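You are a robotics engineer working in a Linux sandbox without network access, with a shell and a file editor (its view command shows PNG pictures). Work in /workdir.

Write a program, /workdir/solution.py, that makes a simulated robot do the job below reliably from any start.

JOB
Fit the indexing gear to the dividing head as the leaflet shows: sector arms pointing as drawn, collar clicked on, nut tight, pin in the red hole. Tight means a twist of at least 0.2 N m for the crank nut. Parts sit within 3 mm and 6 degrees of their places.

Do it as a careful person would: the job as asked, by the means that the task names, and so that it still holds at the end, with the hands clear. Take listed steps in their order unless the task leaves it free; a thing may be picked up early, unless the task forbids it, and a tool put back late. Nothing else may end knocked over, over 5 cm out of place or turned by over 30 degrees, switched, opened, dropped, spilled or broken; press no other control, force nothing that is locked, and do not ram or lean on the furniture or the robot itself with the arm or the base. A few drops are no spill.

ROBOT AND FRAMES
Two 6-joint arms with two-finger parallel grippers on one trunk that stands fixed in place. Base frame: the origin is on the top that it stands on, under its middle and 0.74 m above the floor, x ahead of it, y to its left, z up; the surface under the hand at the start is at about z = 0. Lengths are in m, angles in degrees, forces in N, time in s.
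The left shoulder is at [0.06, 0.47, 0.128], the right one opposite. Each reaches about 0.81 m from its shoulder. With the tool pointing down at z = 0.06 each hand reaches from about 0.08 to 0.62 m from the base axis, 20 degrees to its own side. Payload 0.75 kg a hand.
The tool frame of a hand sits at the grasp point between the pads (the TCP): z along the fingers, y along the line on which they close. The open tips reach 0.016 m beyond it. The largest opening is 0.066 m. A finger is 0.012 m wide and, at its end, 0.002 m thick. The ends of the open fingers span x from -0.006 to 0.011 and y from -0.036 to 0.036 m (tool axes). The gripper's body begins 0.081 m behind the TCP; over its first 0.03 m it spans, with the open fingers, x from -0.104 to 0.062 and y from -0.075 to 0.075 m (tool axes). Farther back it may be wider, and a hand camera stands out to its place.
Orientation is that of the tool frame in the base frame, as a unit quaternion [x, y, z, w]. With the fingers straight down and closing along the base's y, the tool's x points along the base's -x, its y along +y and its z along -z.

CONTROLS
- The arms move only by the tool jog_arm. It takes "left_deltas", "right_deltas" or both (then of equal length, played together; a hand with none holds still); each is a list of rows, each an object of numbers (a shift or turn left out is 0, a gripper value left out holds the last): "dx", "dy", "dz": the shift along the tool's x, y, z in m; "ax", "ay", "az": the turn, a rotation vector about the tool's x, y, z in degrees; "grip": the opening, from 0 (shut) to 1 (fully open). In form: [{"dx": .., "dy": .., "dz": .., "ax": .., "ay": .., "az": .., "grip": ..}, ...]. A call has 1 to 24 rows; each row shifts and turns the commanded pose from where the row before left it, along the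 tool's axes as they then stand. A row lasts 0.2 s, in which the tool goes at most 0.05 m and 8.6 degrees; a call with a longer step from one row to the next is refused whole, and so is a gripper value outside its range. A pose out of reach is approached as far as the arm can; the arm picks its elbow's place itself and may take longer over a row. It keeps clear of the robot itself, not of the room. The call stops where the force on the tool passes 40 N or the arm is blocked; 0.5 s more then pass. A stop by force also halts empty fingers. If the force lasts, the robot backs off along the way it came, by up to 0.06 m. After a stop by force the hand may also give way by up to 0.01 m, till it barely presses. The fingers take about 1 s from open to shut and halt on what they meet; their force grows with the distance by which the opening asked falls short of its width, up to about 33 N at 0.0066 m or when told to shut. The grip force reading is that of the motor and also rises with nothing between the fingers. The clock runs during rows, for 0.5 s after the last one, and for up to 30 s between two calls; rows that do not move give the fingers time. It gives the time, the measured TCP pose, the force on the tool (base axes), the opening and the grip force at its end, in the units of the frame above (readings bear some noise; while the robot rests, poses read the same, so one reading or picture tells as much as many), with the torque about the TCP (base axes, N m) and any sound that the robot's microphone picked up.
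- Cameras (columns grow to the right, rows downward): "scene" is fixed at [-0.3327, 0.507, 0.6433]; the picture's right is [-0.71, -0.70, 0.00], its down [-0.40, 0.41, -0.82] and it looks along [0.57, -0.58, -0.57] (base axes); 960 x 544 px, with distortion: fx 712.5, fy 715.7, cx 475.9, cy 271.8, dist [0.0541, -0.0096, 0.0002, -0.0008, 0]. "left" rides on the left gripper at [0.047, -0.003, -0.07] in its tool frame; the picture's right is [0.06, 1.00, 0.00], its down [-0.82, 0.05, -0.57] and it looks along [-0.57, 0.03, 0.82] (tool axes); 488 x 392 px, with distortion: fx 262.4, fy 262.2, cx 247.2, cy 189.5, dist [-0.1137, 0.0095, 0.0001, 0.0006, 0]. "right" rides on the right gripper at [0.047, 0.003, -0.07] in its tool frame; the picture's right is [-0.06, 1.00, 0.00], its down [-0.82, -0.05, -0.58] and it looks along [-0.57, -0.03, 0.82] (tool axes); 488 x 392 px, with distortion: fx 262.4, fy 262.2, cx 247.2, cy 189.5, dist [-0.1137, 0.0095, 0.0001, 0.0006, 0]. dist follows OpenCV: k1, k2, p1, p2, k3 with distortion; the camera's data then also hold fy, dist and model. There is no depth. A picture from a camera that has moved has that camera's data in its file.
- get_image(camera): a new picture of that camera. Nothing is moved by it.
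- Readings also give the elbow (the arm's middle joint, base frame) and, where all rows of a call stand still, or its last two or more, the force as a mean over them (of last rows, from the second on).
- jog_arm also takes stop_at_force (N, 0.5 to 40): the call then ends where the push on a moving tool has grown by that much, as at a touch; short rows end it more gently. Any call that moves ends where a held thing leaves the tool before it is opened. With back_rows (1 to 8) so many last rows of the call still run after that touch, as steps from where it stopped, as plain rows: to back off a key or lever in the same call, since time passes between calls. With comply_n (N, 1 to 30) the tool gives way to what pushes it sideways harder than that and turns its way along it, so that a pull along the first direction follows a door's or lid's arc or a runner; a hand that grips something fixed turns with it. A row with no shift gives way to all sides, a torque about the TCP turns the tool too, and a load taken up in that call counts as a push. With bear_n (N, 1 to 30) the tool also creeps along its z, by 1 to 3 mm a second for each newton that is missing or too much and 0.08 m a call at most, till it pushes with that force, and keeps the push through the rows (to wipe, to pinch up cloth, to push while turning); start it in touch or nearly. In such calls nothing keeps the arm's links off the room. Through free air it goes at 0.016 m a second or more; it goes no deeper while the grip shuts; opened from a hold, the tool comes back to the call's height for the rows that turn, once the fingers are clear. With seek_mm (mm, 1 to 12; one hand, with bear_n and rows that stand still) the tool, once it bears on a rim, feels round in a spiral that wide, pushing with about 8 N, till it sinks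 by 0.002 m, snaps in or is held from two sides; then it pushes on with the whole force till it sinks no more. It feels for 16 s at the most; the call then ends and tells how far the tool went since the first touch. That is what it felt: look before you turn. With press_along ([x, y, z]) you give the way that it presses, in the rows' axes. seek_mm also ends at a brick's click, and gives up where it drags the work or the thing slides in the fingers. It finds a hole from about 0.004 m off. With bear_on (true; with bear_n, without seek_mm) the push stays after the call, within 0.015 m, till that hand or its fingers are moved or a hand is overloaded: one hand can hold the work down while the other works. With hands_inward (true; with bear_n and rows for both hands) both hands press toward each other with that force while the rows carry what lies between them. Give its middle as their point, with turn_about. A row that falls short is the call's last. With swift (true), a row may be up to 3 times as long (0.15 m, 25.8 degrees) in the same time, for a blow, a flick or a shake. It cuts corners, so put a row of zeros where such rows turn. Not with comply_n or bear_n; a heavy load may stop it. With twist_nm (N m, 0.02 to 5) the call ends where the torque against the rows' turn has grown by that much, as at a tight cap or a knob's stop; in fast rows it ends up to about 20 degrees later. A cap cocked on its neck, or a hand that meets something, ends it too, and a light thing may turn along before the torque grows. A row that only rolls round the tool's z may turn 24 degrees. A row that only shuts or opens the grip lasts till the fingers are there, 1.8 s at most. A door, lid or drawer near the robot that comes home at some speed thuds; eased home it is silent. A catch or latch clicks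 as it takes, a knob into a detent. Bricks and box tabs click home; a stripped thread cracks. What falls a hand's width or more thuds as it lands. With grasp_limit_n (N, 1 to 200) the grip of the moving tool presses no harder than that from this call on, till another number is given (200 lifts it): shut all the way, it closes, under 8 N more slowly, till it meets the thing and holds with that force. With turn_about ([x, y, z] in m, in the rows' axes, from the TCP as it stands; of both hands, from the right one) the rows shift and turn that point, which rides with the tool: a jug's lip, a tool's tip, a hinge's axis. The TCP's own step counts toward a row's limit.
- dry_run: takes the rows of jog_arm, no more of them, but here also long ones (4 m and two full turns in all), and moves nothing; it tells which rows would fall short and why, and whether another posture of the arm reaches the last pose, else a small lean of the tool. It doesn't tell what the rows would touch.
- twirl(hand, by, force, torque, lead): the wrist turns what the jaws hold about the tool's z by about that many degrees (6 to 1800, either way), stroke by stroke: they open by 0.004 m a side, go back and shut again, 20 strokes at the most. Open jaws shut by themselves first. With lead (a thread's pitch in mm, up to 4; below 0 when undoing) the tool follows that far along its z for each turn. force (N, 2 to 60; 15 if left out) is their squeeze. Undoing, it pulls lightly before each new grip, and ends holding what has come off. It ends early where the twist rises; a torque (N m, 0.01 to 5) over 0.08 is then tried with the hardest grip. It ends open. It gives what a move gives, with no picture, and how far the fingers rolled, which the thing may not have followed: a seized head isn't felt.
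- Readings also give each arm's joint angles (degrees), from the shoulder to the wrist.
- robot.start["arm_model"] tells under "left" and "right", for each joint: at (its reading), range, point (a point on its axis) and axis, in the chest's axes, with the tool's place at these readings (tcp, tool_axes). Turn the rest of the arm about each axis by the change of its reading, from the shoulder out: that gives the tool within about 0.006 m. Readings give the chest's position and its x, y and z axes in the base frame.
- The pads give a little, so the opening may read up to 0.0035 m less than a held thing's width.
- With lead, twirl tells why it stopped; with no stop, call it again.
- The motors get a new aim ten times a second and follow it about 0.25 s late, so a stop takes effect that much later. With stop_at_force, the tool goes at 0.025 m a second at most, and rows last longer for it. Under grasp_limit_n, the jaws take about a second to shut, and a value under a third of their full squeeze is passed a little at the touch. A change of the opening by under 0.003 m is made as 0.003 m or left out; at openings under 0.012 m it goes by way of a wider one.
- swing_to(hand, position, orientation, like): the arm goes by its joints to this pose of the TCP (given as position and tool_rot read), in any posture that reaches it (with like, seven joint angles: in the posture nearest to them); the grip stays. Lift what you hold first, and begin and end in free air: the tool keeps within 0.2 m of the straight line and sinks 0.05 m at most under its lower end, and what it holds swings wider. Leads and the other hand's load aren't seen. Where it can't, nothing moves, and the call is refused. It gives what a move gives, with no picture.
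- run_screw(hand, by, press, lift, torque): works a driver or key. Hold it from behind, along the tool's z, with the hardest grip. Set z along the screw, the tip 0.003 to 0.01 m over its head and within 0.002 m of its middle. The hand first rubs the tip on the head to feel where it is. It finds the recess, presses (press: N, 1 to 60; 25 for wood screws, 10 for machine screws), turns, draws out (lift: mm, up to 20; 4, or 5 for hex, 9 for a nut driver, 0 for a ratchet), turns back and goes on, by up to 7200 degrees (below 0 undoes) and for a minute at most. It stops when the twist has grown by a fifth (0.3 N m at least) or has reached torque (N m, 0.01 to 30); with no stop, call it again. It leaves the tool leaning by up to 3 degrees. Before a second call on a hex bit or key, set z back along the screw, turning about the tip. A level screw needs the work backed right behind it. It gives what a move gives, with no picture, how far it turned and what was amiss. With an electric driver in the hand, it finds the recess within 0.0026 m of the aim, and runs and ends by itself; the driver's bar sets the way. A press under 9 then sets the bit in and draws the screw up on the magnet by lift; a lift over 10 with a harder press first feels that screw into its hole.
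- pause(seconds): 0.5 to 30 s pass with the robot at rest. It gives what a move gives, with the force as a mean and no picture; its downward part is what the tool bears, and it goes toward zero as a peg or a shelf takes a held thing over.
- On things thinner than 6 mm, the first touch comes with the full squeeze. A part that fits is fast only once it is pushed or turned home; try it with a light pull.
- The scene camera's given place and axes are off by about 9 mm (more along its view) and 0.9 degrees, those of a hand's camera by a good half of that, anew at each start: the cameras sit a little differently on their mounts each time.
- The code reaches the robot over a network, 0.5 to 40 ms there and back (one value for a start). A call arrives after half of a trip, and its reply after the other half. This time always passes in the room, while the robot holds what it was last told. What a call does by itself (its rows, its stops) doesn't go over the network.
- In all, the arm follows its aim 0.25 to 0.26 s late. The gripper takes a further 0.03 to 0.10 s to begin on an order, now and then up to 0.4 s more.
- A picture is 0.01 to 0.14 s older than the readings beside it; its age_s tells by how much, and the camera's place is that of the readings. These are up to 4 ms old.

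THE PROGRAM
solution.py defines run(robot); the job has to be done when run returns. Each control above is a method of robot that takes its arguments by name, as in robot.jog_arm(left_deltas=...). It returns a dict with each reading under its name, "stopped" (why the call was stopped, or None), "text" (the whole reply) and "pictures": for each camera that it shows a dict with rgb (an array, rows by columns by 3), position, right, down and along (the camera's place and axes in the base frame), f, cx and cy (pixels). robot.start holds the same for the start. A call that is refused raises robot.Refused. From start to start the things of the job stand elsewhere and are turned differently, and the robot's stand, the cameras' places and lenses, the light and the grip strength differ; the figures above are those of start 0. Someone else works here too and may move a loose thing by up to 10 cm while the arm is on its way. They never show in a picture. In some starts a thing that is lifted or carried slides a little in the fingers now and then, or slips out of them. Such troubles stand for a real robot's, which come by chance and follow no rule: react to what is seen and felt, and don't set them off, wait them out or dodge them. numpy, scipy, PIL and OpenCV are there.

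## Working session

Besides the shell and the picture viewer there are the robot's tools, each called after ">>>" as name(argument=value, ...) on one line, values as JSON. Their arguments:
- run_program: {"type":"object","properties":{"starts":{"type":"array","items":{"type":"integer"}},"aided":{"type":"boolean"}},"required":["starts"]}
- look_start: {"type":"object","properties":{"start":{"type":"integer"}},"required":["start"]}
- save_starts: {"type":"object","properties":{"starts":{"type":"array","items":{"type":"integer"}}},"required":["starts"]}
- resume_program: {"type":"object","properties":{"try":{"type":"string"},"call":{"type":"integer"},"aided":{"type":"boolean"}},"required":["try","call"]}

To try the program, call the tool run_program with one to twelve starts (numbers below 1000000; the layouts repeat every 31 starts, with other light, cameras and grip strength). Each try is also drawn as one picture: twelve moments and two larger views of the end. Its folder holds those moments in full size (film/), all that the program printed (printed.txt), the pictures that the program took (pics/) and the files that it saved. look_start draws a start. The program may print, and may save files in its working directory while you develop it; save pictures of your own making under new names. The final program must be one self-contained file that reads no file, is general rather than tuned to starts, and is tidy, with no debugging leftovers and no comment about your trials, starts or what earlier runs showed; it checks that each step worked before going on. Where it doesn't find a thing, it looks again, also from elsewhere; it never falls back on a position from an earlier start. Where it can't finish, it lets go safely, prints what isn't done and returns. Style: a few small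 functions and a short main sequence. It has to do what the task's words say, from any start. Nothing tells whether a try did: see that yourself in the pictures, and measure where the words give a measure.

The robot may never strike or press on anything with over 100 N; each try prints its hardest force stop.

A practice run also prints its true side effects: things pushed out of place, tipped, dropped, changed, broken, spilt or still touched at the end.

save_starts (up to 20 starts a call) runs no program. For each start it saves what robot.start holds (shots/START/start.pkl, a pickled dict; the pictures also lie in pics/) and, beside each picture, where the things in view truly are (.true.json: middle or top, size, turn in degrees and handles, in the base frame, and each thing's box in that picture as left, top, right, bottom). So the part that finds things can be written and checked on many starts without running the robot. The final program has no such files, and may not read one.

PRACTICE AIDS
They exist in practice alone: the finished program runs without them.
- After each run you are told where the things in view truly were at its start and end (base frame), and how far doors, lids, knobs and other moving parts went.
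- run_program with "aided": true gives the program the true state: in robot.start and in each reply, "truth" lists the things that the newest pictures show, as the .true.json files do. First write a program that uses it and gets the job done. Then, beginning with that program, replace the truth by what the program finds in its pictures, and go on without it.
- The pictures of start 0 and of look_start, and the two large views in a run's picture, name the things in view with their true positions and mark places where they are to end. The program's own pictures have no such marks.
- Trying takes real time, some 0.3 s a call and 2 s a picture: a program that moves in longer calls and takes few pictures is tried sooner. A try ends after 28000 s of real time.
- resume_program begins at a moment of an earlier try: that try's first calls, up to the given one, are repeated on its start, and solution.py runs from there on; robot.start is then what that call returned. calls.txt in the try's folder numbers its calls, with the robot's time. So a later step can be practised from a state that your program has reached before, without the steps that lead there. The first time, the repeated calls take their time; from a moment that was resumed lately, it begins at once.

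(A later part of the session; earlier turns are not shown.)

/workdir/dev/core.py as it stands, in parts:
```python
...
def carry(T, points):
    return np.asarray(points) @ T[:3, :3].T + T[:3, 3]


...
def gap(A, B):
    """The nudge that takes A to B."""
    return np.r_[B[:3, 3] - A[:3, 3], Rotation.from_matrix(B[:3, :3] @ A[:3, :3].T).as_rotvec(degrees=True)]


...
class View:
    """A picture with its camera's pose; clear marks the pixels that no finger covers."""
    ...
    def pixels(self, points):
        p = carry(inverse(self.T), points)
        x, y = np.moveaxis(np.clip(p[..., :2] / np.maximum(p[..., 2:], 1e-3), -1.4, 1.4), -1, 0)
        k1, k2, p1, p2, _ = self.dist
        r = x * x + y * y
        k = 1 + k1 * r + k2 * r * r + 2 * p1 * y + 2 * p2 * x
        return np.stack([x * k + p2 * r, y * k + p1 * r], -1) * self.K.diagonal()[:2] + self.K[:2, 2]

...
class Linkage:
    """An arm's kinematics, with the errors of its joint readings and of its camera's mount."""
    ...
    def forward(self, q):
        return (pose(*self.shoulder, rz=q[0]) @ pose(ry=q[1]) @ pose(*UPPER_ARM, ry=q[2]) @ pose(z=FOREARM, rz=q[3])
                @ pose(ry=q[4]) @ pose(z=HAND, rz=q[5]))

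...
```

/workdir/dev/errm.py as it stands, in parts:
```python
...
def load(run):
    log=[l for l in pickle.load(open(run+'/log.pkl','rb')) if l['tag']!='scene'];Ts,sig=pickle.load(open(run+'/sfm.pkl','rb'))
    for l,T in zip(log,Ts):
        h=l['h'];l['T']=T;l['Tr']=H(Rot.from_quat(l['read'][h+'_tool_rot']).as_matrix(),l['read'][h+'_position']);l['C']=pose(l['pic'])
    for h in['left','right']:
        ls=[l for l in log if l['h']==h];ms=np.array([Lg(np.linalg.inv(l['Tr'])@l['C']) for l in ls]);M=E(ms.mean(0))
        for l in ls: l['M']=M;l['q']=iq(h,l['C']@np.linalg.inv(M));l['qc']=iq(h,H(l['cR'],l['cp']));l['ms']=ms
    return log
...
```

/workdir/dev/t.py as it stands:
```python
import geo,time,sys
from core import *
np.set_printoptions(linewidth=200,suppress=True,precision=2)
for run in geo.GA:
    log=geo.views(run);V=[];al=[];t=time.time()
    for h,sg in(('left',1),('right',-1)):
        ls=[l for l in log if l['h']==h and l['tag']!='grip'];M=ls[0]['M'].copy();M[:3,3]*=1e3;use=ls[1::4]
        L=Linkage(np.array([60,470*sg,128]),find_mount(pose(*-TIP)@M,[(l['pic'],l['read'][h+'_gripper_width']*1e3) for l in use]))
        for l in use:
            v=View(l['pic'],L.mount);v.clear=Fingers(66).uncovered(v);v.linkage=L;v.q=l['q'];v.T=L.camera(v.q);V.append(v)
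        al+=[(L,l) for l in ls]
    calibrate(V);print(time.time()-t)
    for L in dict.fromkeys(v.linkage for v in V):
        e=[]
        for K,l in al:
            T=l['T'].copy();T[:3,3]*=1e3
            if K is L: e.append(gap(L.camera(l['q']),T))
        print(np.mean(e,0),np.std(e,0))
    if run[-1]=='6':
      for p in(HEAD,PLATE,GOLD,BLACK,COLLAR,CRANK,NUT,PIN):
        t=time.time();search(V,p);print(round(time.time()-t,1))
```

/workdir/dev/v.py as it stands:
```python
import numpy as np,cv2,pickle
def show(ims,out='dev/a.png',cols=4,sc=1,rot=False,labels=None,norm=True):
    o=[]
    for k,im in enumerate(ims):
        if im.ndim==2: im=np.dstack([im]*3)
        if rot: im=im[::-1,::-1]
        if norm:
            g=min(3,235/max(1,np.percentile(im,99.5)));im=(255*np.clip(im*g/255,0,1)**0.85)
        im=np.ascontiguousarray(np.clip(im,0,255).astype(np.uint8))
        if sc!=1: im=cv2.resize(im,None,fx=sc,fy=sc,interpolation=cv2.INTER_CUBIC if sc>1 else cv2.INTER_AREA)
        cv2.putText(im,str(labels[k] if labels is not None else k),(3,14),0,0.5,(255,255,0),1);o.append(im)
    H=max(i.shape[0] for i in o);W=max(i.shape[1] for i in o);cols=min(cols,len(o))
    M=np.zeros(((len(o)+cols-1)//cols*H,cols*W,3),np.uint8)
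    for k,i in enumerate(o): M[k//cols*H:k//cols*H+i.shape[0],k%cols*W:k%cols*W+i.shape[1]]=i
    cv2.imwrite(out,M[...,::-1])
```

```bash
cd /workdir && cat py; cat > dev/build.sh <<'E'
cd /workdir; cat src/[0-8]*.py > dev/core.py
if [ -n "$1" ]; then cat dev/core.py $1 > solution.py; fi
E
sh dev/build.sh; time ./py dev/t.py
```

```text
#!/bin/bash
PYTHONPATH=$PYTHONPATH:/workdir/dev:/workdir exec python3 "$@"
mount [ 4.68 -0.92 -1.27  0.1   0.07 -0.44] 0.99
mount [-3.68  1.07  6.68  0.01  0.1  -0.45] 0.98
calibrate 9207 0.4185694829432128 [-1.37, 0.34, -0.86, 4.48, 0.89, -2.41, -0.02, -0.6, -0.17, -0.36, 0.3, 0.5, 0.26, -0.11, -0.0, 0.89, 0.61, -0.83, -2.64, -0.22, 2.73, -0.19, 0.02, 0.25, 0.43, -0.09, 0.02, -0.44, -0.67, 0.0]
12.89372205734253
[0.07 0.25 1.21 0.35 0.45 0.06] [0.94 1.16 1.12 0.16 0.12 0.09]
[-1.79 -0.09  0.33  0.08 -0.17  0.25] [0.61 0.89 0.5  0.13 0.16 0.09]
  search dividing head [([192.0, 11.0, 0.0, -90.0], 0.65, 0.68), ([192.0, 11.0, 0.0, 90.0], 0.64, 0.68), ([192.0, 11.0, 0.0, -163.0], 0.47, 0.68)]
2.7
  search index plate [([276.0, 133.0, 24.0, -76.0], 0.94, 0.69), ([126.0, 268.0, 25.0, -82.0], 0.1, 0.21), ([159.0, 217.0, 24.0, -90.0], 0.09, 0.16)]
1.5
  search gold sector arm [([198.0, -190.0, 17.0, -81.0], 0.83, 0.77)]
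2.5
  search black sector arm [([211.0, -270.0, 16.0, -82.0], 0.71, 0.49), ([161.0, 218.0, 16.0, 135.0], 0.24, 0.32), ([128.0, 268.0, 16.0, -75.0], 0.24, 0.29)]
2.5
  search spring collar [([165.0, 215.0, -0.0, -0.0], 0.83, 0.76)]
1.3
  search index crank [([98.0, -98.0, 0.0, 106.0], 0.96, 0.62), ([88.0, -64.0, 0.0, -75.0], 0.37, 0.42), ([95.0, -87.0, -0.0, 104.0], 0.36, 0.31)]
2.5
  search crank nut [([133.0, 273.0, -0.0, 0.0], 0.64, 0.77)]
1.3
  search index pin [([54.0, -179.0, 8.0, 71.0], 0.87, 0.5)]
2.5
mount [-6.28 -1.46  0.57  0.01 -0.03  0.36] 0.97
mount [-0.61  0.07 11.   -0.01 -0.05 -0.2 ] 0.97
calibrate 6330 0.31497329492268006 [0.15, 0.18, -0.01, 0.47, 0.93, -3.5, 0.06, -0.18, -0.12, 0.13, 0.25, 0.03, 0.15, 0.33, -0.01, 0.15, 0.07, -0.12, 0.84, -0.76, -4.53, -0.03, -0.03, 0.01, 0.63, 0.01, -0.9, -0.38, 0.36, -0.01]
10.080742120742798
[ 0.55 -0.34  0.59  0.08 -0.17 -0.13] [0.33 0.42 0.75 0.07 0.09 0.06]
[ 0.64 -0.57 -0.17  0.08  0.06 -0.18] [0.77 0.66 0.36 0.08 0.1  0.06]
mount [-7.58  2.29  8.06  0.03  0.03  0.64] 0.98
mount [ 3.28  4.97  2.11 -0.16  0.01 -0.27] 0.95
calibrate 4561 0.3237950168419875 [0.72, -0.48, 0.98, -1.77, -1.4, -3.08, 0.05, -0.31, -0.35, -0.2, 0.23, 0.36, 0.04, -0.19, -0.0, -1.26, -0.54, 0.66, 4.87, -1.34, -3.03, 0.05, -0.04, -0.18, -0.06, -0.26, -0.46, -0.04, -0.13, -0.0]
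10.994598627090454
[-0.    0.38  0.22  0.01 -0.1  -0.1 ] [0.4  0.37 0.73 0.1  0.1  0.06]
[ 0.26 -0.42 -0.54  0.22  0.03 -0.07] [0.82 1.09 0.5  0.16 0.17 0.07]
real	0m51.366s
user	1m1.086s
sys	0m1.692s
```

```bash
cd /workdir && cat > dev/f2.py <<'E'
import pickle,numpy as np
np.set_printoptions(linewidth=200,suppress=True,precision=2)
log=pickle.load(open('runs/007_start4/log.pkl','rb'))
ls=[l for l in log if l['h']=='left' and l['k']==0]
for l in ls: print(np.round(l['s'],1),l['q']-l['q0'],l['qc']-l['q'],l['read']['left_wrist_force'])
print(ls[0]['q0'],ls[0]['read']['text'])
E
./py dev/f2.py
```

```text
0.0 [ 0.04 -0.71  0.97  0.33 -0.59 -0.22] [-0.04  0.7  -0.96 -0.33  0.59  0.22] [-5.3, 20.7, -7.3]
0.5 [-0.02  0.05 -0.09  0.57  0.29  0.24] [ 0.27  0.45 -0.4  -0.22  0.06  0.11] [-6.0, 22.0, -6.7]
1.0 [ 0.21  0.38 -0.29  1.05  0.31  0.31] [ 0.29  0.61 -0.7  -0.35  0.39  0.39] [-7.1, 21.8, -8.1]
1.5 [ 0.51  1.   -1.03  1.31  0.99  0.68] [ 0.24  0.49 -0.46 -0.26  0.06  0.37] [-5.2, 21.4, -6.8]
2.0 [ 0.62  1.36 -1.24  1.79  0.99  0.79] [ 0.38  0.63 -0.75 -0.39  0.4   0.61] [-4.9, 16.7, -5.4]
2.5 [ 0.91  1.97 -1.91  1.98  1.52  1.6 ] [ 0.34  0.52 -0.58 -0.23  0.23  0.15] [-7.2, 21.1, -8.1]
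2.3 [ 0.91  1.97 -1.91  1.98  1.52  1.6 ] [ 0.24  0.32 -0.38 -0.37  0.09  0.01] [-6.8, 22.9, -7.3]
2.1 [ 0.9   2.02 -2.25  1.98  1.81  1.6 ] [ 0.15  0.07  0.16 -0.51 -0.34 -0.13] [-5.9, 21.6, -7.2]
1.9 [ 0.92  2.04 -2.28  1.81  1.5   1.61] [ 0.03 -0.15  0.39 -0.48 -0.17 -0.28] [1.3, -4.2, 4.0]
1.7 [ 0.87  2.04 -2.28  1.81  1.5   1.56] [-0.02 -0.35  0.59 -0.62 -0.31 -0.37] [0.7, -1.8, 2.3]
1.5 [ 0.63  2.05 -2.16  1.88  1.3   0.9 ] [ 0.12 -0.56  0.67 -0.83 -0.26  0.15] [3.8, -12.3, 6.3]
1.3 [ 0.45  2.14 -1.98  1.71  1.37  0.72] [ 0.2  -0.85  0.69 -0.8  -0.46  0.19] [4.8, -15.1, 6.4]
1.1 [ 0.45  2.03 -1.71  1.39  1.05  0.71] [ 0.1  -0.94  0.62 -0.62 -0.28  0.06] [2.3, -8.1, 2.0]
0.9 [ 0.33  1.99 -1.7   1.39  1.08  0.59] [ 0.12 -1.1   0.81 -0.76 -0.45  0.04] [2.2, -4.5, -0.3]
0.7 [ 0.22  1.99 -1.13  1.22  0.67  0.53] [ 0.13 -1.3   0.44 -0.73 -0.18 -0.04] [7.0, -20.9, 5.7]
0.5 [ 0.03  2.06 -1.02  1.3   0.75  0.34] [ 0.22 -1.56  0.53 -0.95 -0.4   0.01] [6.8, -21.4, 6.9]
0.3 [-0.    2.05 -0.97  0.81  0.7   0.25] [ 0.15 -1.76  0.68 -0.6  -0.49 -0.04] [4.3, -14.8, 1.1]
0.1 [ 0.01  1.81 -0.46  0.48  0.27 -0.09] [ 0.04 -1.72  0.37 -0.41 -0.2   0.16] [6.7, -25.0, 4.7]
-0.1 [-0.02  1.72 -0.38  0.48  0.29 -0.18] [-0.03 -1.83  0.49 -0.55 -0.36  0.11] [7.7, -24.7, 4.2]
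-0.3 [-0.22  1.73 -0.59  0.47  0.49 -0.47] [ 0.07 -2.04  0.9  -0.68 -0.7   0.26] [6.5, -23.9, 3.7]
-0.5 [-0.25  1.6  -0.42  0.31  0.44 -0.51] [ 0.   -2.11  0.93 -0.66 -0.79  0.16] [4.6, -15.6, 0.0]
-0.7 [-0.44  0.9   0.34  0.23 -0.34 -0.6 ] [ 0.09 -1.61  0.37 -0.72 -0.15  0.11] [7.7, -23.6, 5.0]
-0.9 [-0.43  0.73  0.41  0.07 -0.4  -0.59] [-0.02 -1.64  0.51 -0.7  -0.23 -0.04] [6.9, -23.4, 5.0]
-1.1 [-0.68  0.72  0.38  0.15 -0.45 -0.84] [ 0.13 -1.83  0.73 -0.92 -0.32  0.07] [6.3, -19.6, 2.7]
-1.3 [-0.8   0.63  0.42 -0.01 -0.4  -0.89] [ 0.15 -1.93  0.89 -0.9  -0.52 -0.02] [4.7, -17.7, 2.1]
-1.5 [-0.87  0.2   0.97 -0.09 -0.77 -0.97] [ 0.12 -1.71  0.54 -0.96 -0.28 -0.08] [6.2, -23.9, 5.2]
-1.7 [-1.09  0.19  0.94 -0.09 -0.72 -1.18] [ 0.24 -1.9   0.78 -1.1  -0.47 -0.01] [6.5, -21.1, 3.9]
-1.9 [-1.22 -0.25  1.53 -0.57 -1.22 -1.62] [ 0.27 -1.66  0.38 -0.76 -0.12  0.29] [5.7, -23.2, 4.5]
-2.1 [-1.22 -0.33  1.63 -0.65 -1.31 -1.72] [ 0.17 -1.78  0.48 -0.82 -0.16  0.25] [5.2, -20.8, 3.0]
-2.3 [-1.48 -0.4   1.69 -0.56 -1.38 -1.97] [ 0.33 -1.91  0.62 -1.05 -0.23  0.36] [5.7, -21.3, 3.1]
-2.5 [-1.51 -0.6   1.82 -0.73 -1.32 -2.  ] [ 0.26 -1.91  0.69 -1.02 -0.43  0.25] [5.8, -23.8, 5.1]
-2.3 [-1.51 -0.65  2.02 -0.72 -1.63 -2.  ] [ 0.36 -1.65  0.29 -0.89  0.02  0.39] [5.8, -23.5, 5.5]
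-2.1 [-1.4  -0.61  1.94 -0.8  -1.52 -2.04] [ 0.35 -1.5   0.17 -0.67  0.05  0.57] [1.6, -9.3, -1.0]
-1.9 [-1.23 -0.64  1.73 -0.81 -1.11 -1.88] [ 0.28 -1.27  0.18 -0.52 -0.22  0.55] [-1.5, 2.2, -4.4]
-1.7 [-1.12 -0.66  1.74 -0.81 -1.1  -1.77] [ 0.27 -1.05 -0.03 -0.38 -0.09  0.58] [0.9, -6.7, 1.5]
-1.5 [-1.1  -0.63  1.7  -0.49 -1.09 -1.34] [ 0.35 -0.88 -0.19 -0.56  0.03  0.29] [-1.0, -0.9, -3.3]
-1.3 [-1.05 -0.63  1.7  -0.49 -1.08 -1.13] [ 0.4  -0.68 -0.39 -0.42  0.17  0.22] [0.8, -5.1, 0.5]
-1.1 [-0.85 -0.63  1.7  -0.33 -0.92 -1.1 ] [ 0.3  -0.48 -0.59 -0.44  0.15  0.33] [-2.6, 8.7, -7.0]
-0.9 [-0.72 -0.59  1.64 -0.33 -0.89 -0.97] [ 0.27 -0.32 -0.73 -0.3   0.26  0.34] [-3.2, 10.0, -5.8]
-0.7 [-0.6  -0.67  0.97  0.08 -0.38 -0.86] [ 0.25 -0.04 -0.26 -0.57 -0.11  0.37] [-3.8, 17.0, -8.6]
-0.5 [-0.55 -0.67  0.92  0.08 -0.32 -0.81] [ 0.3   0.16 -0.41 -0.43 -0.03  0.46] [-5.6, 16.3, -7.6]
-0.3 [-0.36 -0.58  0.7   0.08 -0.21 -0.61] [ 0.21  0.27 -0.39 -0.29 -0.01  0.4 ] [-5.5, 17.2, -7.7]
-0.1 [-0.34 -0.7   0.67  0.16 -0.3  -0.5 ] [ 0.29  0.59 -0.56 -0.23  0.22  0.43] [-5.9, 19.0, -6.1]
0.1 [-0.21 -0.33 -0.01  0.65  0.35 -0.21] [ 0.26  0.42 -0.08 -0.58 -0.28  0.28] [-6.0, 22.4, -7.0]
0.3 [-0.18 -0.09 -0.22  0.65  0.47 -0.17] [ 0.33  0.38 -0.07 -0.44 -0.26  0.38] [-6.0, 21.0, -7.7]
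0.5 [-0.18 -0.04 -0.3   0.73  0.42 -0.17] [ 0.43  0.53 -0.19 -0.38 -0.07  0.52] [-1.8, 6.1, 1.5]
0.7 [ 0.13 -0.07 -0.23  0.73  0.38  0.04] [ 0.22  0.76 -0.46 -0.24  0.11  0.45] [-2.6, 7.0, 0.7]
0.9 [ 0.09  0.35 -0.35  0.89  0.57 -0.01] [ 0.36  0.54 -0.54 -0.26  0.06  0.64] [-6.4, 22.2, -8.0]
1.1 [ 0.25  0.41 -0.56  0.89  0.72  0.16] [ 0.3   0.68 -0.53 -0.12  0.05  0.61] [-6.5, 22.0, -8.1]
1.3 [ 0.26  0.68 -0.71  1.38  0.75  0.53] [ 0.39  0.61 -0.58 -0.47  0.16  0.38] [-6.0, 19.0, -6.5]
1.5 [ 0.4   0.63 -0.63  1.38  0.72  0.82] [ 0.35  0.86 -0.86 -0.33  0.33  0.23] [-6.2, 21.1, -8.1]
1.7 [ 0.51  0.79 -0.76  1.39  0.68  0.93] [ 0.34  0.9  -0.93 -0.2   0.51  0.26] [-7.4, 20.8, -7.6]
1.9 [ 0.64  1.5  -1.77  1.56  1.63  1.08] [ 0.31  0.39 -0.12 -0.23 -0.3   0.25] [-5.3, 16.9, -6.2]
2.1 [ 0.75  1.38 -1.43  1.64  1.32  1.18] [ 0.3   0.71 -0.66 -0.17  0.15  0.29] [-6.1, 19.2, -5.0]
2.3 [ 0.75  1.85 -2.07  2.13  1.65  1.19] [ 0.4   0.44 -0.22 -0.52 -0.04  0.42] [-6.9, 22.5, -7.3]
2.5 [ 0.83  1.8  -1.94  2.13  1.57  1.27] [ 0.42  0.69 -0.54 -0.38  0.18  0.48] [-3.9, 9.9, -1.8]
2.5 [ 0.93  1.83 -2.02  2.13  1.61  1.37] [ 0.32  0.66 -0.47 -0.38  0.14  0.38] [-3.1, 11.0, -1.6]
2.5 [ 0.93  1.83 -2.02  2.13  1.61  1.37] [ 0.32  0.66 -0.47 -0.38  0.14  0.38] [-3.9, 10.6, -1.9]
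2.5 [ 0.93  1.83 -2.02  2.13  1.61  1.37] [ 0.32  0.66 -0.47 -0.38  0.14  0.38] [-4.5, 9.9, -2.5]
-1.0 [-0.39  0.79  0.5   0.07 -0.07 -0.49] [-0.11 -1.8   0.51 -0.77 -0.63 -0.21] [6.6, -23.4, 5.1]
-1.0 [-0.42  0.47  0.98 -0.09 -0.56 -0.52] [-0.08 -1.48  0.03 -0.61 -0.14 -0.18] [6.9, -23.7, 4.6]
-1.0 [-0.42  0.47  0.98 -0.09 -0.56 -0.52] [-0.08 -1.48  0.03 -0.61 -0.14 -0.18] [6.6, -24.2, 3.7]
-1.5 [-0.69  0.15  1.21 -0.33 -0.72 -0.78] [-0.06 -1.66  0.3  -0.72 -0.34 -0.27] [7.0, -23.5, 5.1]
-1.5 [-0.73  0.11  1.34 -0.33 -0.8  -0.82] [-0.02 -1.62  0.17 -0.72 -0.25 -0.23] [7.1, -24.2, 5.3]
-2.5 [-1.22 -0.94  2.09 -1.06 -1.1  -1.71] [-0.03 -1.57  0.42 -0.69 -0.65 -0.04] [5.9, -23.3, 4.9]
-2.5 [-1.21 -1.04  2.21 -1.13 -1.21 -1.69] [-0.04 -1.47  0.3  -0.62 -0.54 -0.06] [5.5, -23.4, 5.0]
2.5 [ 1.02  1.39 -1.17  2.06  1.29  1.45] [ 0.23  1.1  -1.31 -0.31  0.46  0.3 ] [-6.0, 21.2, -7.6]
2.5 [ 1.21  1.48 -1.3   2.06  1.32  1.64] [ 0.04  1.01 -1.19 -0.31  0.43  0.11] [-6.5, 21.3, -7.5]
[-75.11  26.31  63.85   0.    89.84 -15.11] time_s: 6.2
left_position: [0.1859, 0.0022, 0.1709]
left_tool_rot: [0.498, 0.867, 0.0, 0.004]
left_wrist_force: [-5.3, 20.7, -7.3]
left_mean force: [-5.46, 21.18, -7.68]
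left_ft_torque: [-0.34, 0.0, 0.02]
left_gripper_width: 0.066
left_finger_force: 0.0
left_joint angles: [75.1, 25.7, 0.0, 64.7, -0.4, 89.4, 15.4]
left_elbow: [0.1069, 0.2932, 0.3731]
right_position: [0.2997, -0.3475, 0.2497]
right_tool_rot: [0.0, 1.0, -0.001, -0.002]
right_wrist_force: [10.5, 6.1, 7.0]
right_mean force: [10.73, 6.49, 6.65]
right_ft_torque: [0.02, -0.16, -0.01]
right_gripper_width: 0.066
right_finger_force: 0.2
right_joint angles: [27.1, -16.8, 0.0, 103.5, 0.1, 93.5, 27.0]
right_elbow: [0.0339, -0.4831, 0.432]
left joints allow a turn about the tool's z of: [190.0, -160.0]
chest position: [-0.0, 0.0, 0.128]
chest axes: [[1.0, 0.0, 0.0], [0.0, 1.0, 0.0], [0.0, 0.0, 1.0]]
```

```bash
cd /workdir && cat > dev/f2.py <<'E'
import pickle,numpy as np
from core import *
np.set_printoptions(linewidth=200,suppress=True,precision=2,floatmode='fixed',sign=' ')
log=pickle.load(open('runs/007_start4/log.pkl','rb'))
L=Linkage(np.array([60,470,128]),None)
ls=[l for l in log if l['h']=='left' and l['k']==0]
for l in ls[15:]:
    T=L.forward(l['q']);J=np.array([gap(T,L.forward(l['q']+e*1e-3))/1e-3 for e in np.eye(6)]);J[:,:3]*=57.3e-3
    tau=J@np.r_[l['read']['left_wrist_force'],l['read']['left_ft_torque']]
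    print('%4.1f'%l['s'],l['qc']-l['q'],-tau,gap(T,L.forward(l['qc'])))
E
./py dev/f2.py
```

```text
 0.5 [ 0.22 -1.56  0.53 -0.95 -0.40  0.01] [-0.40  2.32  6.26 -0.34  4.06 -0.03] [-1.75  1.05 10.49 -1.63  0.55  0.21]
 0.3 [ 0.15 -1.76  0.68 -0.60 -0.49 -0.04] [-0.14  0.14  3.56 -0.19  3.13  0.01] [-1.23  1.54 11.44 -1.67  0.17  0.20]
 0.1 [ 0.04 -1.72  0.37 -0.41 -0.20  0.16] [ 0.04  1.21  6.42 -0.11  4.80 -0.02] [-1.52  1.34 12.69 -1.61  0.00 -0.12]
-0.1 [-0.03 -1.83  0.49 -0.55 -0.36  0.11] [-0.47  0.99  6.30 -0.36  4.84 -0.02] [-2.50  1.04 12.94 -1.78  0.10 -0.13]
-0.3 [ 0.07 -2.04  0.90 -0.68 -0.70  0.26] [-0.03  0.92  6.07 -0.16  4.80 -0.04] [-2.29  1.55 12.59 -1.95  0.20 -0.19]
-0.5 [ 0.00 -2.11  0.93 -0.66 -0.79  0.16] [-0.18 -0.53  3.33 -0.26  3.21 -0.05] [-2.67  1.26 13.04 -2.08  0.14 -0.15]
-0.7 [ 0.09 -1.61  0.37 -0.72 -0.15  0.11] [-0.70  1.31  6.30 -0.34  4.62 -0.04] [-2.15  1.38 11.69 -1.52  0.35 -0.01]
-0.9 [-0.02 -1.64  0.51 -0.70 -0.23 -0.04] [-0.36  1.26  6.17 -0.27  4.50 -0.04] [-3.04  1.41 11.24 -1.49  0.34  0.03]
-1.1 [ 0.13 -1.83  0.73 -0.92 -0.32  0.07] [-0.56  0.57  5.00 -0.38  4.05 -0.06] [-2.72  2.14 11.69 -1.60  0.54  0.08]
-1.3 [ 0.15 -1.93  0.89 -0.90 -0.52 -0.02] [-0.09  0.44  4.44 -0.15  3.70 -0.03] [-2.51  2.17 11.73 -1.73  0.49  0.18]
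-1.5 [ 0.12 -1.71  0.54 -0.96 -0.28 -0.08] [-0.08  1.31  6.31 -0.14  4.58 -0.04] [-2.79  1.52 11.68 -1.64  0.58  0.22]
-1.7 [ 0.24 -1.90  0.78 -1.10 -0.47 -0.01] [-0.57  0.98  5.59 -0.36  4.27 -0.06] [-2.38  1.96 12.03 -1.81  0.68  0.26]
-1.9 [ 0.27 -1.66  0.38 -0.76 -0.12  0.29] [-0.00  0.98  5.96 -0.10  4.43 -0.07] [-0.86  2.02 12.07 -1.54  0.40 -0.00]
-2.1 [ 0.17 -1.78  0.48 -0.82 -0.16  0.25] [-0.05  0.54  5.21 -0.13  4.14 -0.06] [-1.95  2.08 12.51 -1.61  0.45 -0.06]
-2.3 [ 0.33 -1.91  0.62 -1.05 -0.23  0.36] [-0.32  0.67  5.47 -0.25  4.37 -0.02] [-1.53  2.54 12.86 -1.72  0.65 -0.02]
-2.5 [ 0.26 -1.91  0.69 -1.02 -0.43  0.25] [-0.10  1.20  6.25 -0.16  4.55 -0.03] [-1.91  2.01 12.50 -1.84  0.61  0.03]
-2.3 [ 0.36 -1.65  0.29 -0.89  0.02  0.39] [-0.11  1.39  6.30 -0.12  4.46 -0.05] [-0.63  2.24 12.46 -1.52  0.54 -0.02]
-2.1 [ 0.35 -1.50  0.17 -0.67  0.05  0.57] [ 0.26 -0.82  1.67  0.02  1.89  0.01] [ 0.15  1.98 11.81 -1.41  0.33 -0.22]
-1.9 [ 0.28 -1.27  0.18 -0.52 -0.22  0.55] [ 0.46 -1.91 -1.71  0.04 -0.37 -0.00] [ 0.34  0.92  9.77 -1.40  0.18 -0.26]
-1.7 [ 0.27 -1.05 -0.03 -0.38 -0.09  0.58] [ 0.28  0.19  1.56  0.00  1.07  0.05] [ 0.82  0.56  9.03 -1.23  0.08 -0.30]
-1.5 [ 0.35 -0.88 -0.19 -0.56  0.03  0.29] [ 0.55 -1.50 -0.73  0.35  0.25  0.02] [ 0.91  0.32  8.48 -1.15  0.29  0.06]
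-1.3 [ 0.40 -0.68 -0.39 -0.42  0.17  0.22] [ 0.17 -0.16  1.00  0.17  0.82  0.04] [ 1.89  0.17  7.83 -0.98  0.19  0.18]
-1.1 [ 0.30 -0.48 -0.59 -0.44  0.15  0.33] [ 0.19 -2.74 -3.68  0.15 -1.52  0.02] [ 1.28 -0.96  7.19 -1.01  0.20 -0.02]
-0.9 [ 0.27 -0.32 -0.73 -0.30  0.26  0.34] [ 0.30 -2.09 -3.59  0.20 -1.78  0.03] [ 1.56 -1.09  6.54 -0.84  0.10 -0.07]
-0.7 [ 0.25 -0.04 -0.26 -0.57 -0.11  0.37] [-0.23 -3.09 -5.78 -0.04 -3.16 -0.02] [ 0.45 -1.22  1.69 -0.54  0.45 -0.11]
-0.5 [ 0.30  0.16 -0.41 -0.43 -0.03  0.46] [ 0.62 -2.75 -5.56  0.35 -3.24  0.05] [ 1.43 -1.34  0.74 -0.37  0.35 -0.15]
-0.3 [ 0.21  0.27 -0.39 -0.29 -0.01  0.40] [ 0.44 -2.75 -5.74  0.33 -3.41  0.04] [ 1.11 -1.35 -0.20 -0.20  0.25 -0.19]
-0.1 [ 0.29  0.59 -0.56 -0.23  0.22  0.43] [ 0.40 -1.82 -5.57  0.30 -3.72  0.04] [ 2.00 -1.16 -2.05  0.19  0.29 -0.14]
 0.1 [ 0.26  0.42 -0.08 -0.58 -0.28  0.28] [-0.00 -2.01 -6.37  0.04 -4.29  0.01] [ 0.58 -1.46 -3.20 -0.08  0.58 -0.02]
 0.3 [ 0.33  0.38 -0.07 -0.44 -0.26  0.38] [ 0.15 -2.56 -6.43  0.01 -4.13  0.03] [ 1.57 -1.06 -2.86 -0.07  0.44 -0.06]
 0.5 [ 0.43  0.53 -0.19 -0.38 -0.07  0.52] [ 0.05  0.65 -1.17  0.13 -1.63  0.03] [ 2.55 -0.65 -3.51  0.16  0.44 -0.10]
 0.7 [ 0.22  0.76 -0.46 -0.24  0.11  0.45] [ 0.27  0.36 -1.57  0.23 -1.79  0.05] [ 1.43 -1.44 -4.06  0.34  0.34 -0.23]
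 0.9 [ 0.36  0.54 -0.54 -0.26  0.06  0.64] [ 0.11 -2.59 -6.67  0.20 -4.25  0.03] [ 2.62 -1.42 -1.81 -0.00  0.28 -0.27]
 1.1 [ 0.30  0.68 -0.53 -0.12  0.05  0.61] [ 0.16 -2.65 -6.66  0.23 -4.23  0.02] [ 2.60 -1.50 -3.06  0.17  0.18 -0.31]
 1.3 [ 0.39  0.61 -0.58 -0.47  0.16  0.38] [ 0.28 -2.23 -5.79  0.27 -3.83  0.02] [ 2.08 -1.37 -2.22  0.06  0.51  0.01]
 1.5 [ 0.35  0.86 -0.86 -0.33  0.33  0.23] [ 0.09 -2.75 -6.51  0.24 -4.06  0.02] [ 2.36 -1.83 -2.87  0.24  0.42  0.13]
 1.7 [ 0.34  0.90 -0.93 -0.20  0.51  0.26] [ 0.62 -2.64 -6.49  0.48 -4.19  0.06] [ 2.64 -1.39 -2.83  0.41  0.32  0.09]
 1.9 [ 0.31  0.39 -0.12 -0.23 -0.30  0.25] [ 0.16 -2.11 -5.12  0.21 -3.27  0.03] [ 2.23 -1.14 -2.78 -0.08  0.22  0.05]
 2.1 [ 0.30  0.71 -0.66 -0.17  0.15  0.29] [ 0.17 -1.85 -5.68  0.27 -4.17  0.04] [ 2.51 -1.59 -2.64  0.15  0.23  0.01]
 2.3 [ 0.40  0.44 -0.22 -0.52 -0.04  0.42] [ 0.06 -2.34 -6.49  0.29 -4.31  0.06] [ 1.89 -0.63 -2.69  0.04  0.56 -0.02]
 2.5 [ 0.42  0.69 -0.54 -0.38  0.18  0.48] [ 0.39 -0.57 -2.73  0.35 -2.19  0.05] [ 2.67 -0.97 -3.15  0.22  0.47 -0.05]
 2.5 [ 0.32  0.66 -0.47 -0.38  0.14  0.38] [-0.15 -0.45 -2.84  0.14 -2.36  0.05] [ 1.77 -1.07 -3.25  0.22  0.47 -0.05]
 2.5 [ 0.32  0.66 -0.47 -0.38  0.14  0.38] [ 0.32 -0.62 -2.91  0.27 -2.35  0.01] [ 1.77 -1.07 -3.25  0.22  0.47 -0.05]
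 2.5 [ 0.32  0.66 -0.47 -0.38  0.14  0.38] [ 0.67 -0.94 -3.00  0.46 -2.25  0.04] [ 1.77 -1.07 -3.25  0.22  0.47 -0.05]
-1.0 [-0.11 -1.80  0.51 -0.77 -0.63 -0.21] [-0.25  1.36  6.22 -0.22  4.51  0.00] [-3.73 -0.08 12.56 -2.05  0.27  0.12]
-1.0 [-0.08 -1.48  0.03 -0.61 -0.14 -0.18] [-0.36  1.08  6.16 -0.30  4.57 -0.02] [-2.83 -0.08 12.36 -1.69  0.19  0.11]
-1.0 [-0.08 -1.48  0.03 -0.61 -0.14 -0.18] [-0.12  0.60  5.95 -0.20  4.63 -0.05] [-2.83 -0.08 12.36 -1.69  0.19  0.11]
-1.5 [-0.06 -1.66  0.30 -0.72 -0.34 -0.27] [-0.46  1.30  6.28 -0.33  4.55 -0.06] [-3.19  0.32 12.48 -1.81  0.28  0.22]
-1.5 [-0.02 -1.62  0.17 -0.72 -0.25 -0.23] [-0.46  1.34  6.46 -0.29  4.65 -0.04] [-2.79  0.22 12.78 -1.81  0.28  0.22]
-2.5 [-0.03 -1.57  0.42 -0.69 -0.65 -0.04] [-0.18  1.08  6.09 -0.12  4.45 -0.01] [-2.71 -0.19 11.10 -1.91  0.25  0.04]
-2.5 [-0.04 -1.47  0.30 -0.62 -0.54 -0.06] [ 0.07  1.09  6.09 -0.09  4.43 -0.06] [-2.51 -0.29 10.90 -1.81  0.19  0.04]
 2.5 [ 0.23  1.10 -1.31 -0.31  0.46  0.30] [-0.17 -2.56 -6.34  0.17 -4.02 -0.00] [ 1.87 -3.27 -2.65  0.16  0.37 -0.06]
 2.5 [ 0.04  1.01 -1.19 -0.31  0.43  0.11] [-0.03 -2.54 -6.39  0.21 -4.10  0.04] [ 0.17 -3.37 -2.55  0.16  0.37 -0.06]
```

```bash
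cd /workdir && cat > dev/hand.py <<'E'
import pickle,numpy as np
from core import *
from v import show
ims=[]
for s in range(31):
    st=pickle.load(open(f'shots/{s}/start.pkl','rb'));c=st['pictures']['scene']
    T=np.eye(4);T[:3,:3]=np.array([c['right'],c['down'],c['along']]).T;T[:3,3]=np.array(c['position'])*1e3;v=View(c,T)
    for h in('left','right'):
        H=np.eye(4);H[:3,:3]=Rotation.from_quat(st[h+'_tool_rot']).as_matrix();H[:3,3]=np.array(st[h+'_position'])*1e3
        u=v.pixels(carry(H,(0,0,-100)))
        if u[1]>80 and 130<u[0]<830:
            half=125;sc=2;x0,y0=u-half
            im=cv2.warpAffine(v.rgb,np.array([[sc,0,-x0*sc],[0,sc,-y0*sc]],float),(2*half*sc,)*2,flags=cv2.INTER_CUBIC);im=np.uint8(255*(im/255)**0.5)
            for z,col in((-81,(0,255,255)),):
                p=(v.pixels(carry(H,[(-104,-75,z),(62,-75,z),(62,75,z),(-104,75,z)]))-(x0,y0))*sc
                cv2.polylines(im,[np.int32(p)],True,col,1)
            cv2.circle(im,tuple(np.int32((v.pixels(carry(H,(47,0,-70)))-(x0,y0))*sc).tolist()),3,(255,0,0),-1)
            ims.append(im)
print(len(ims));show(ims[:12],cols=4,norm=False)
E
./py dev/hand.py
```

```text
32
```

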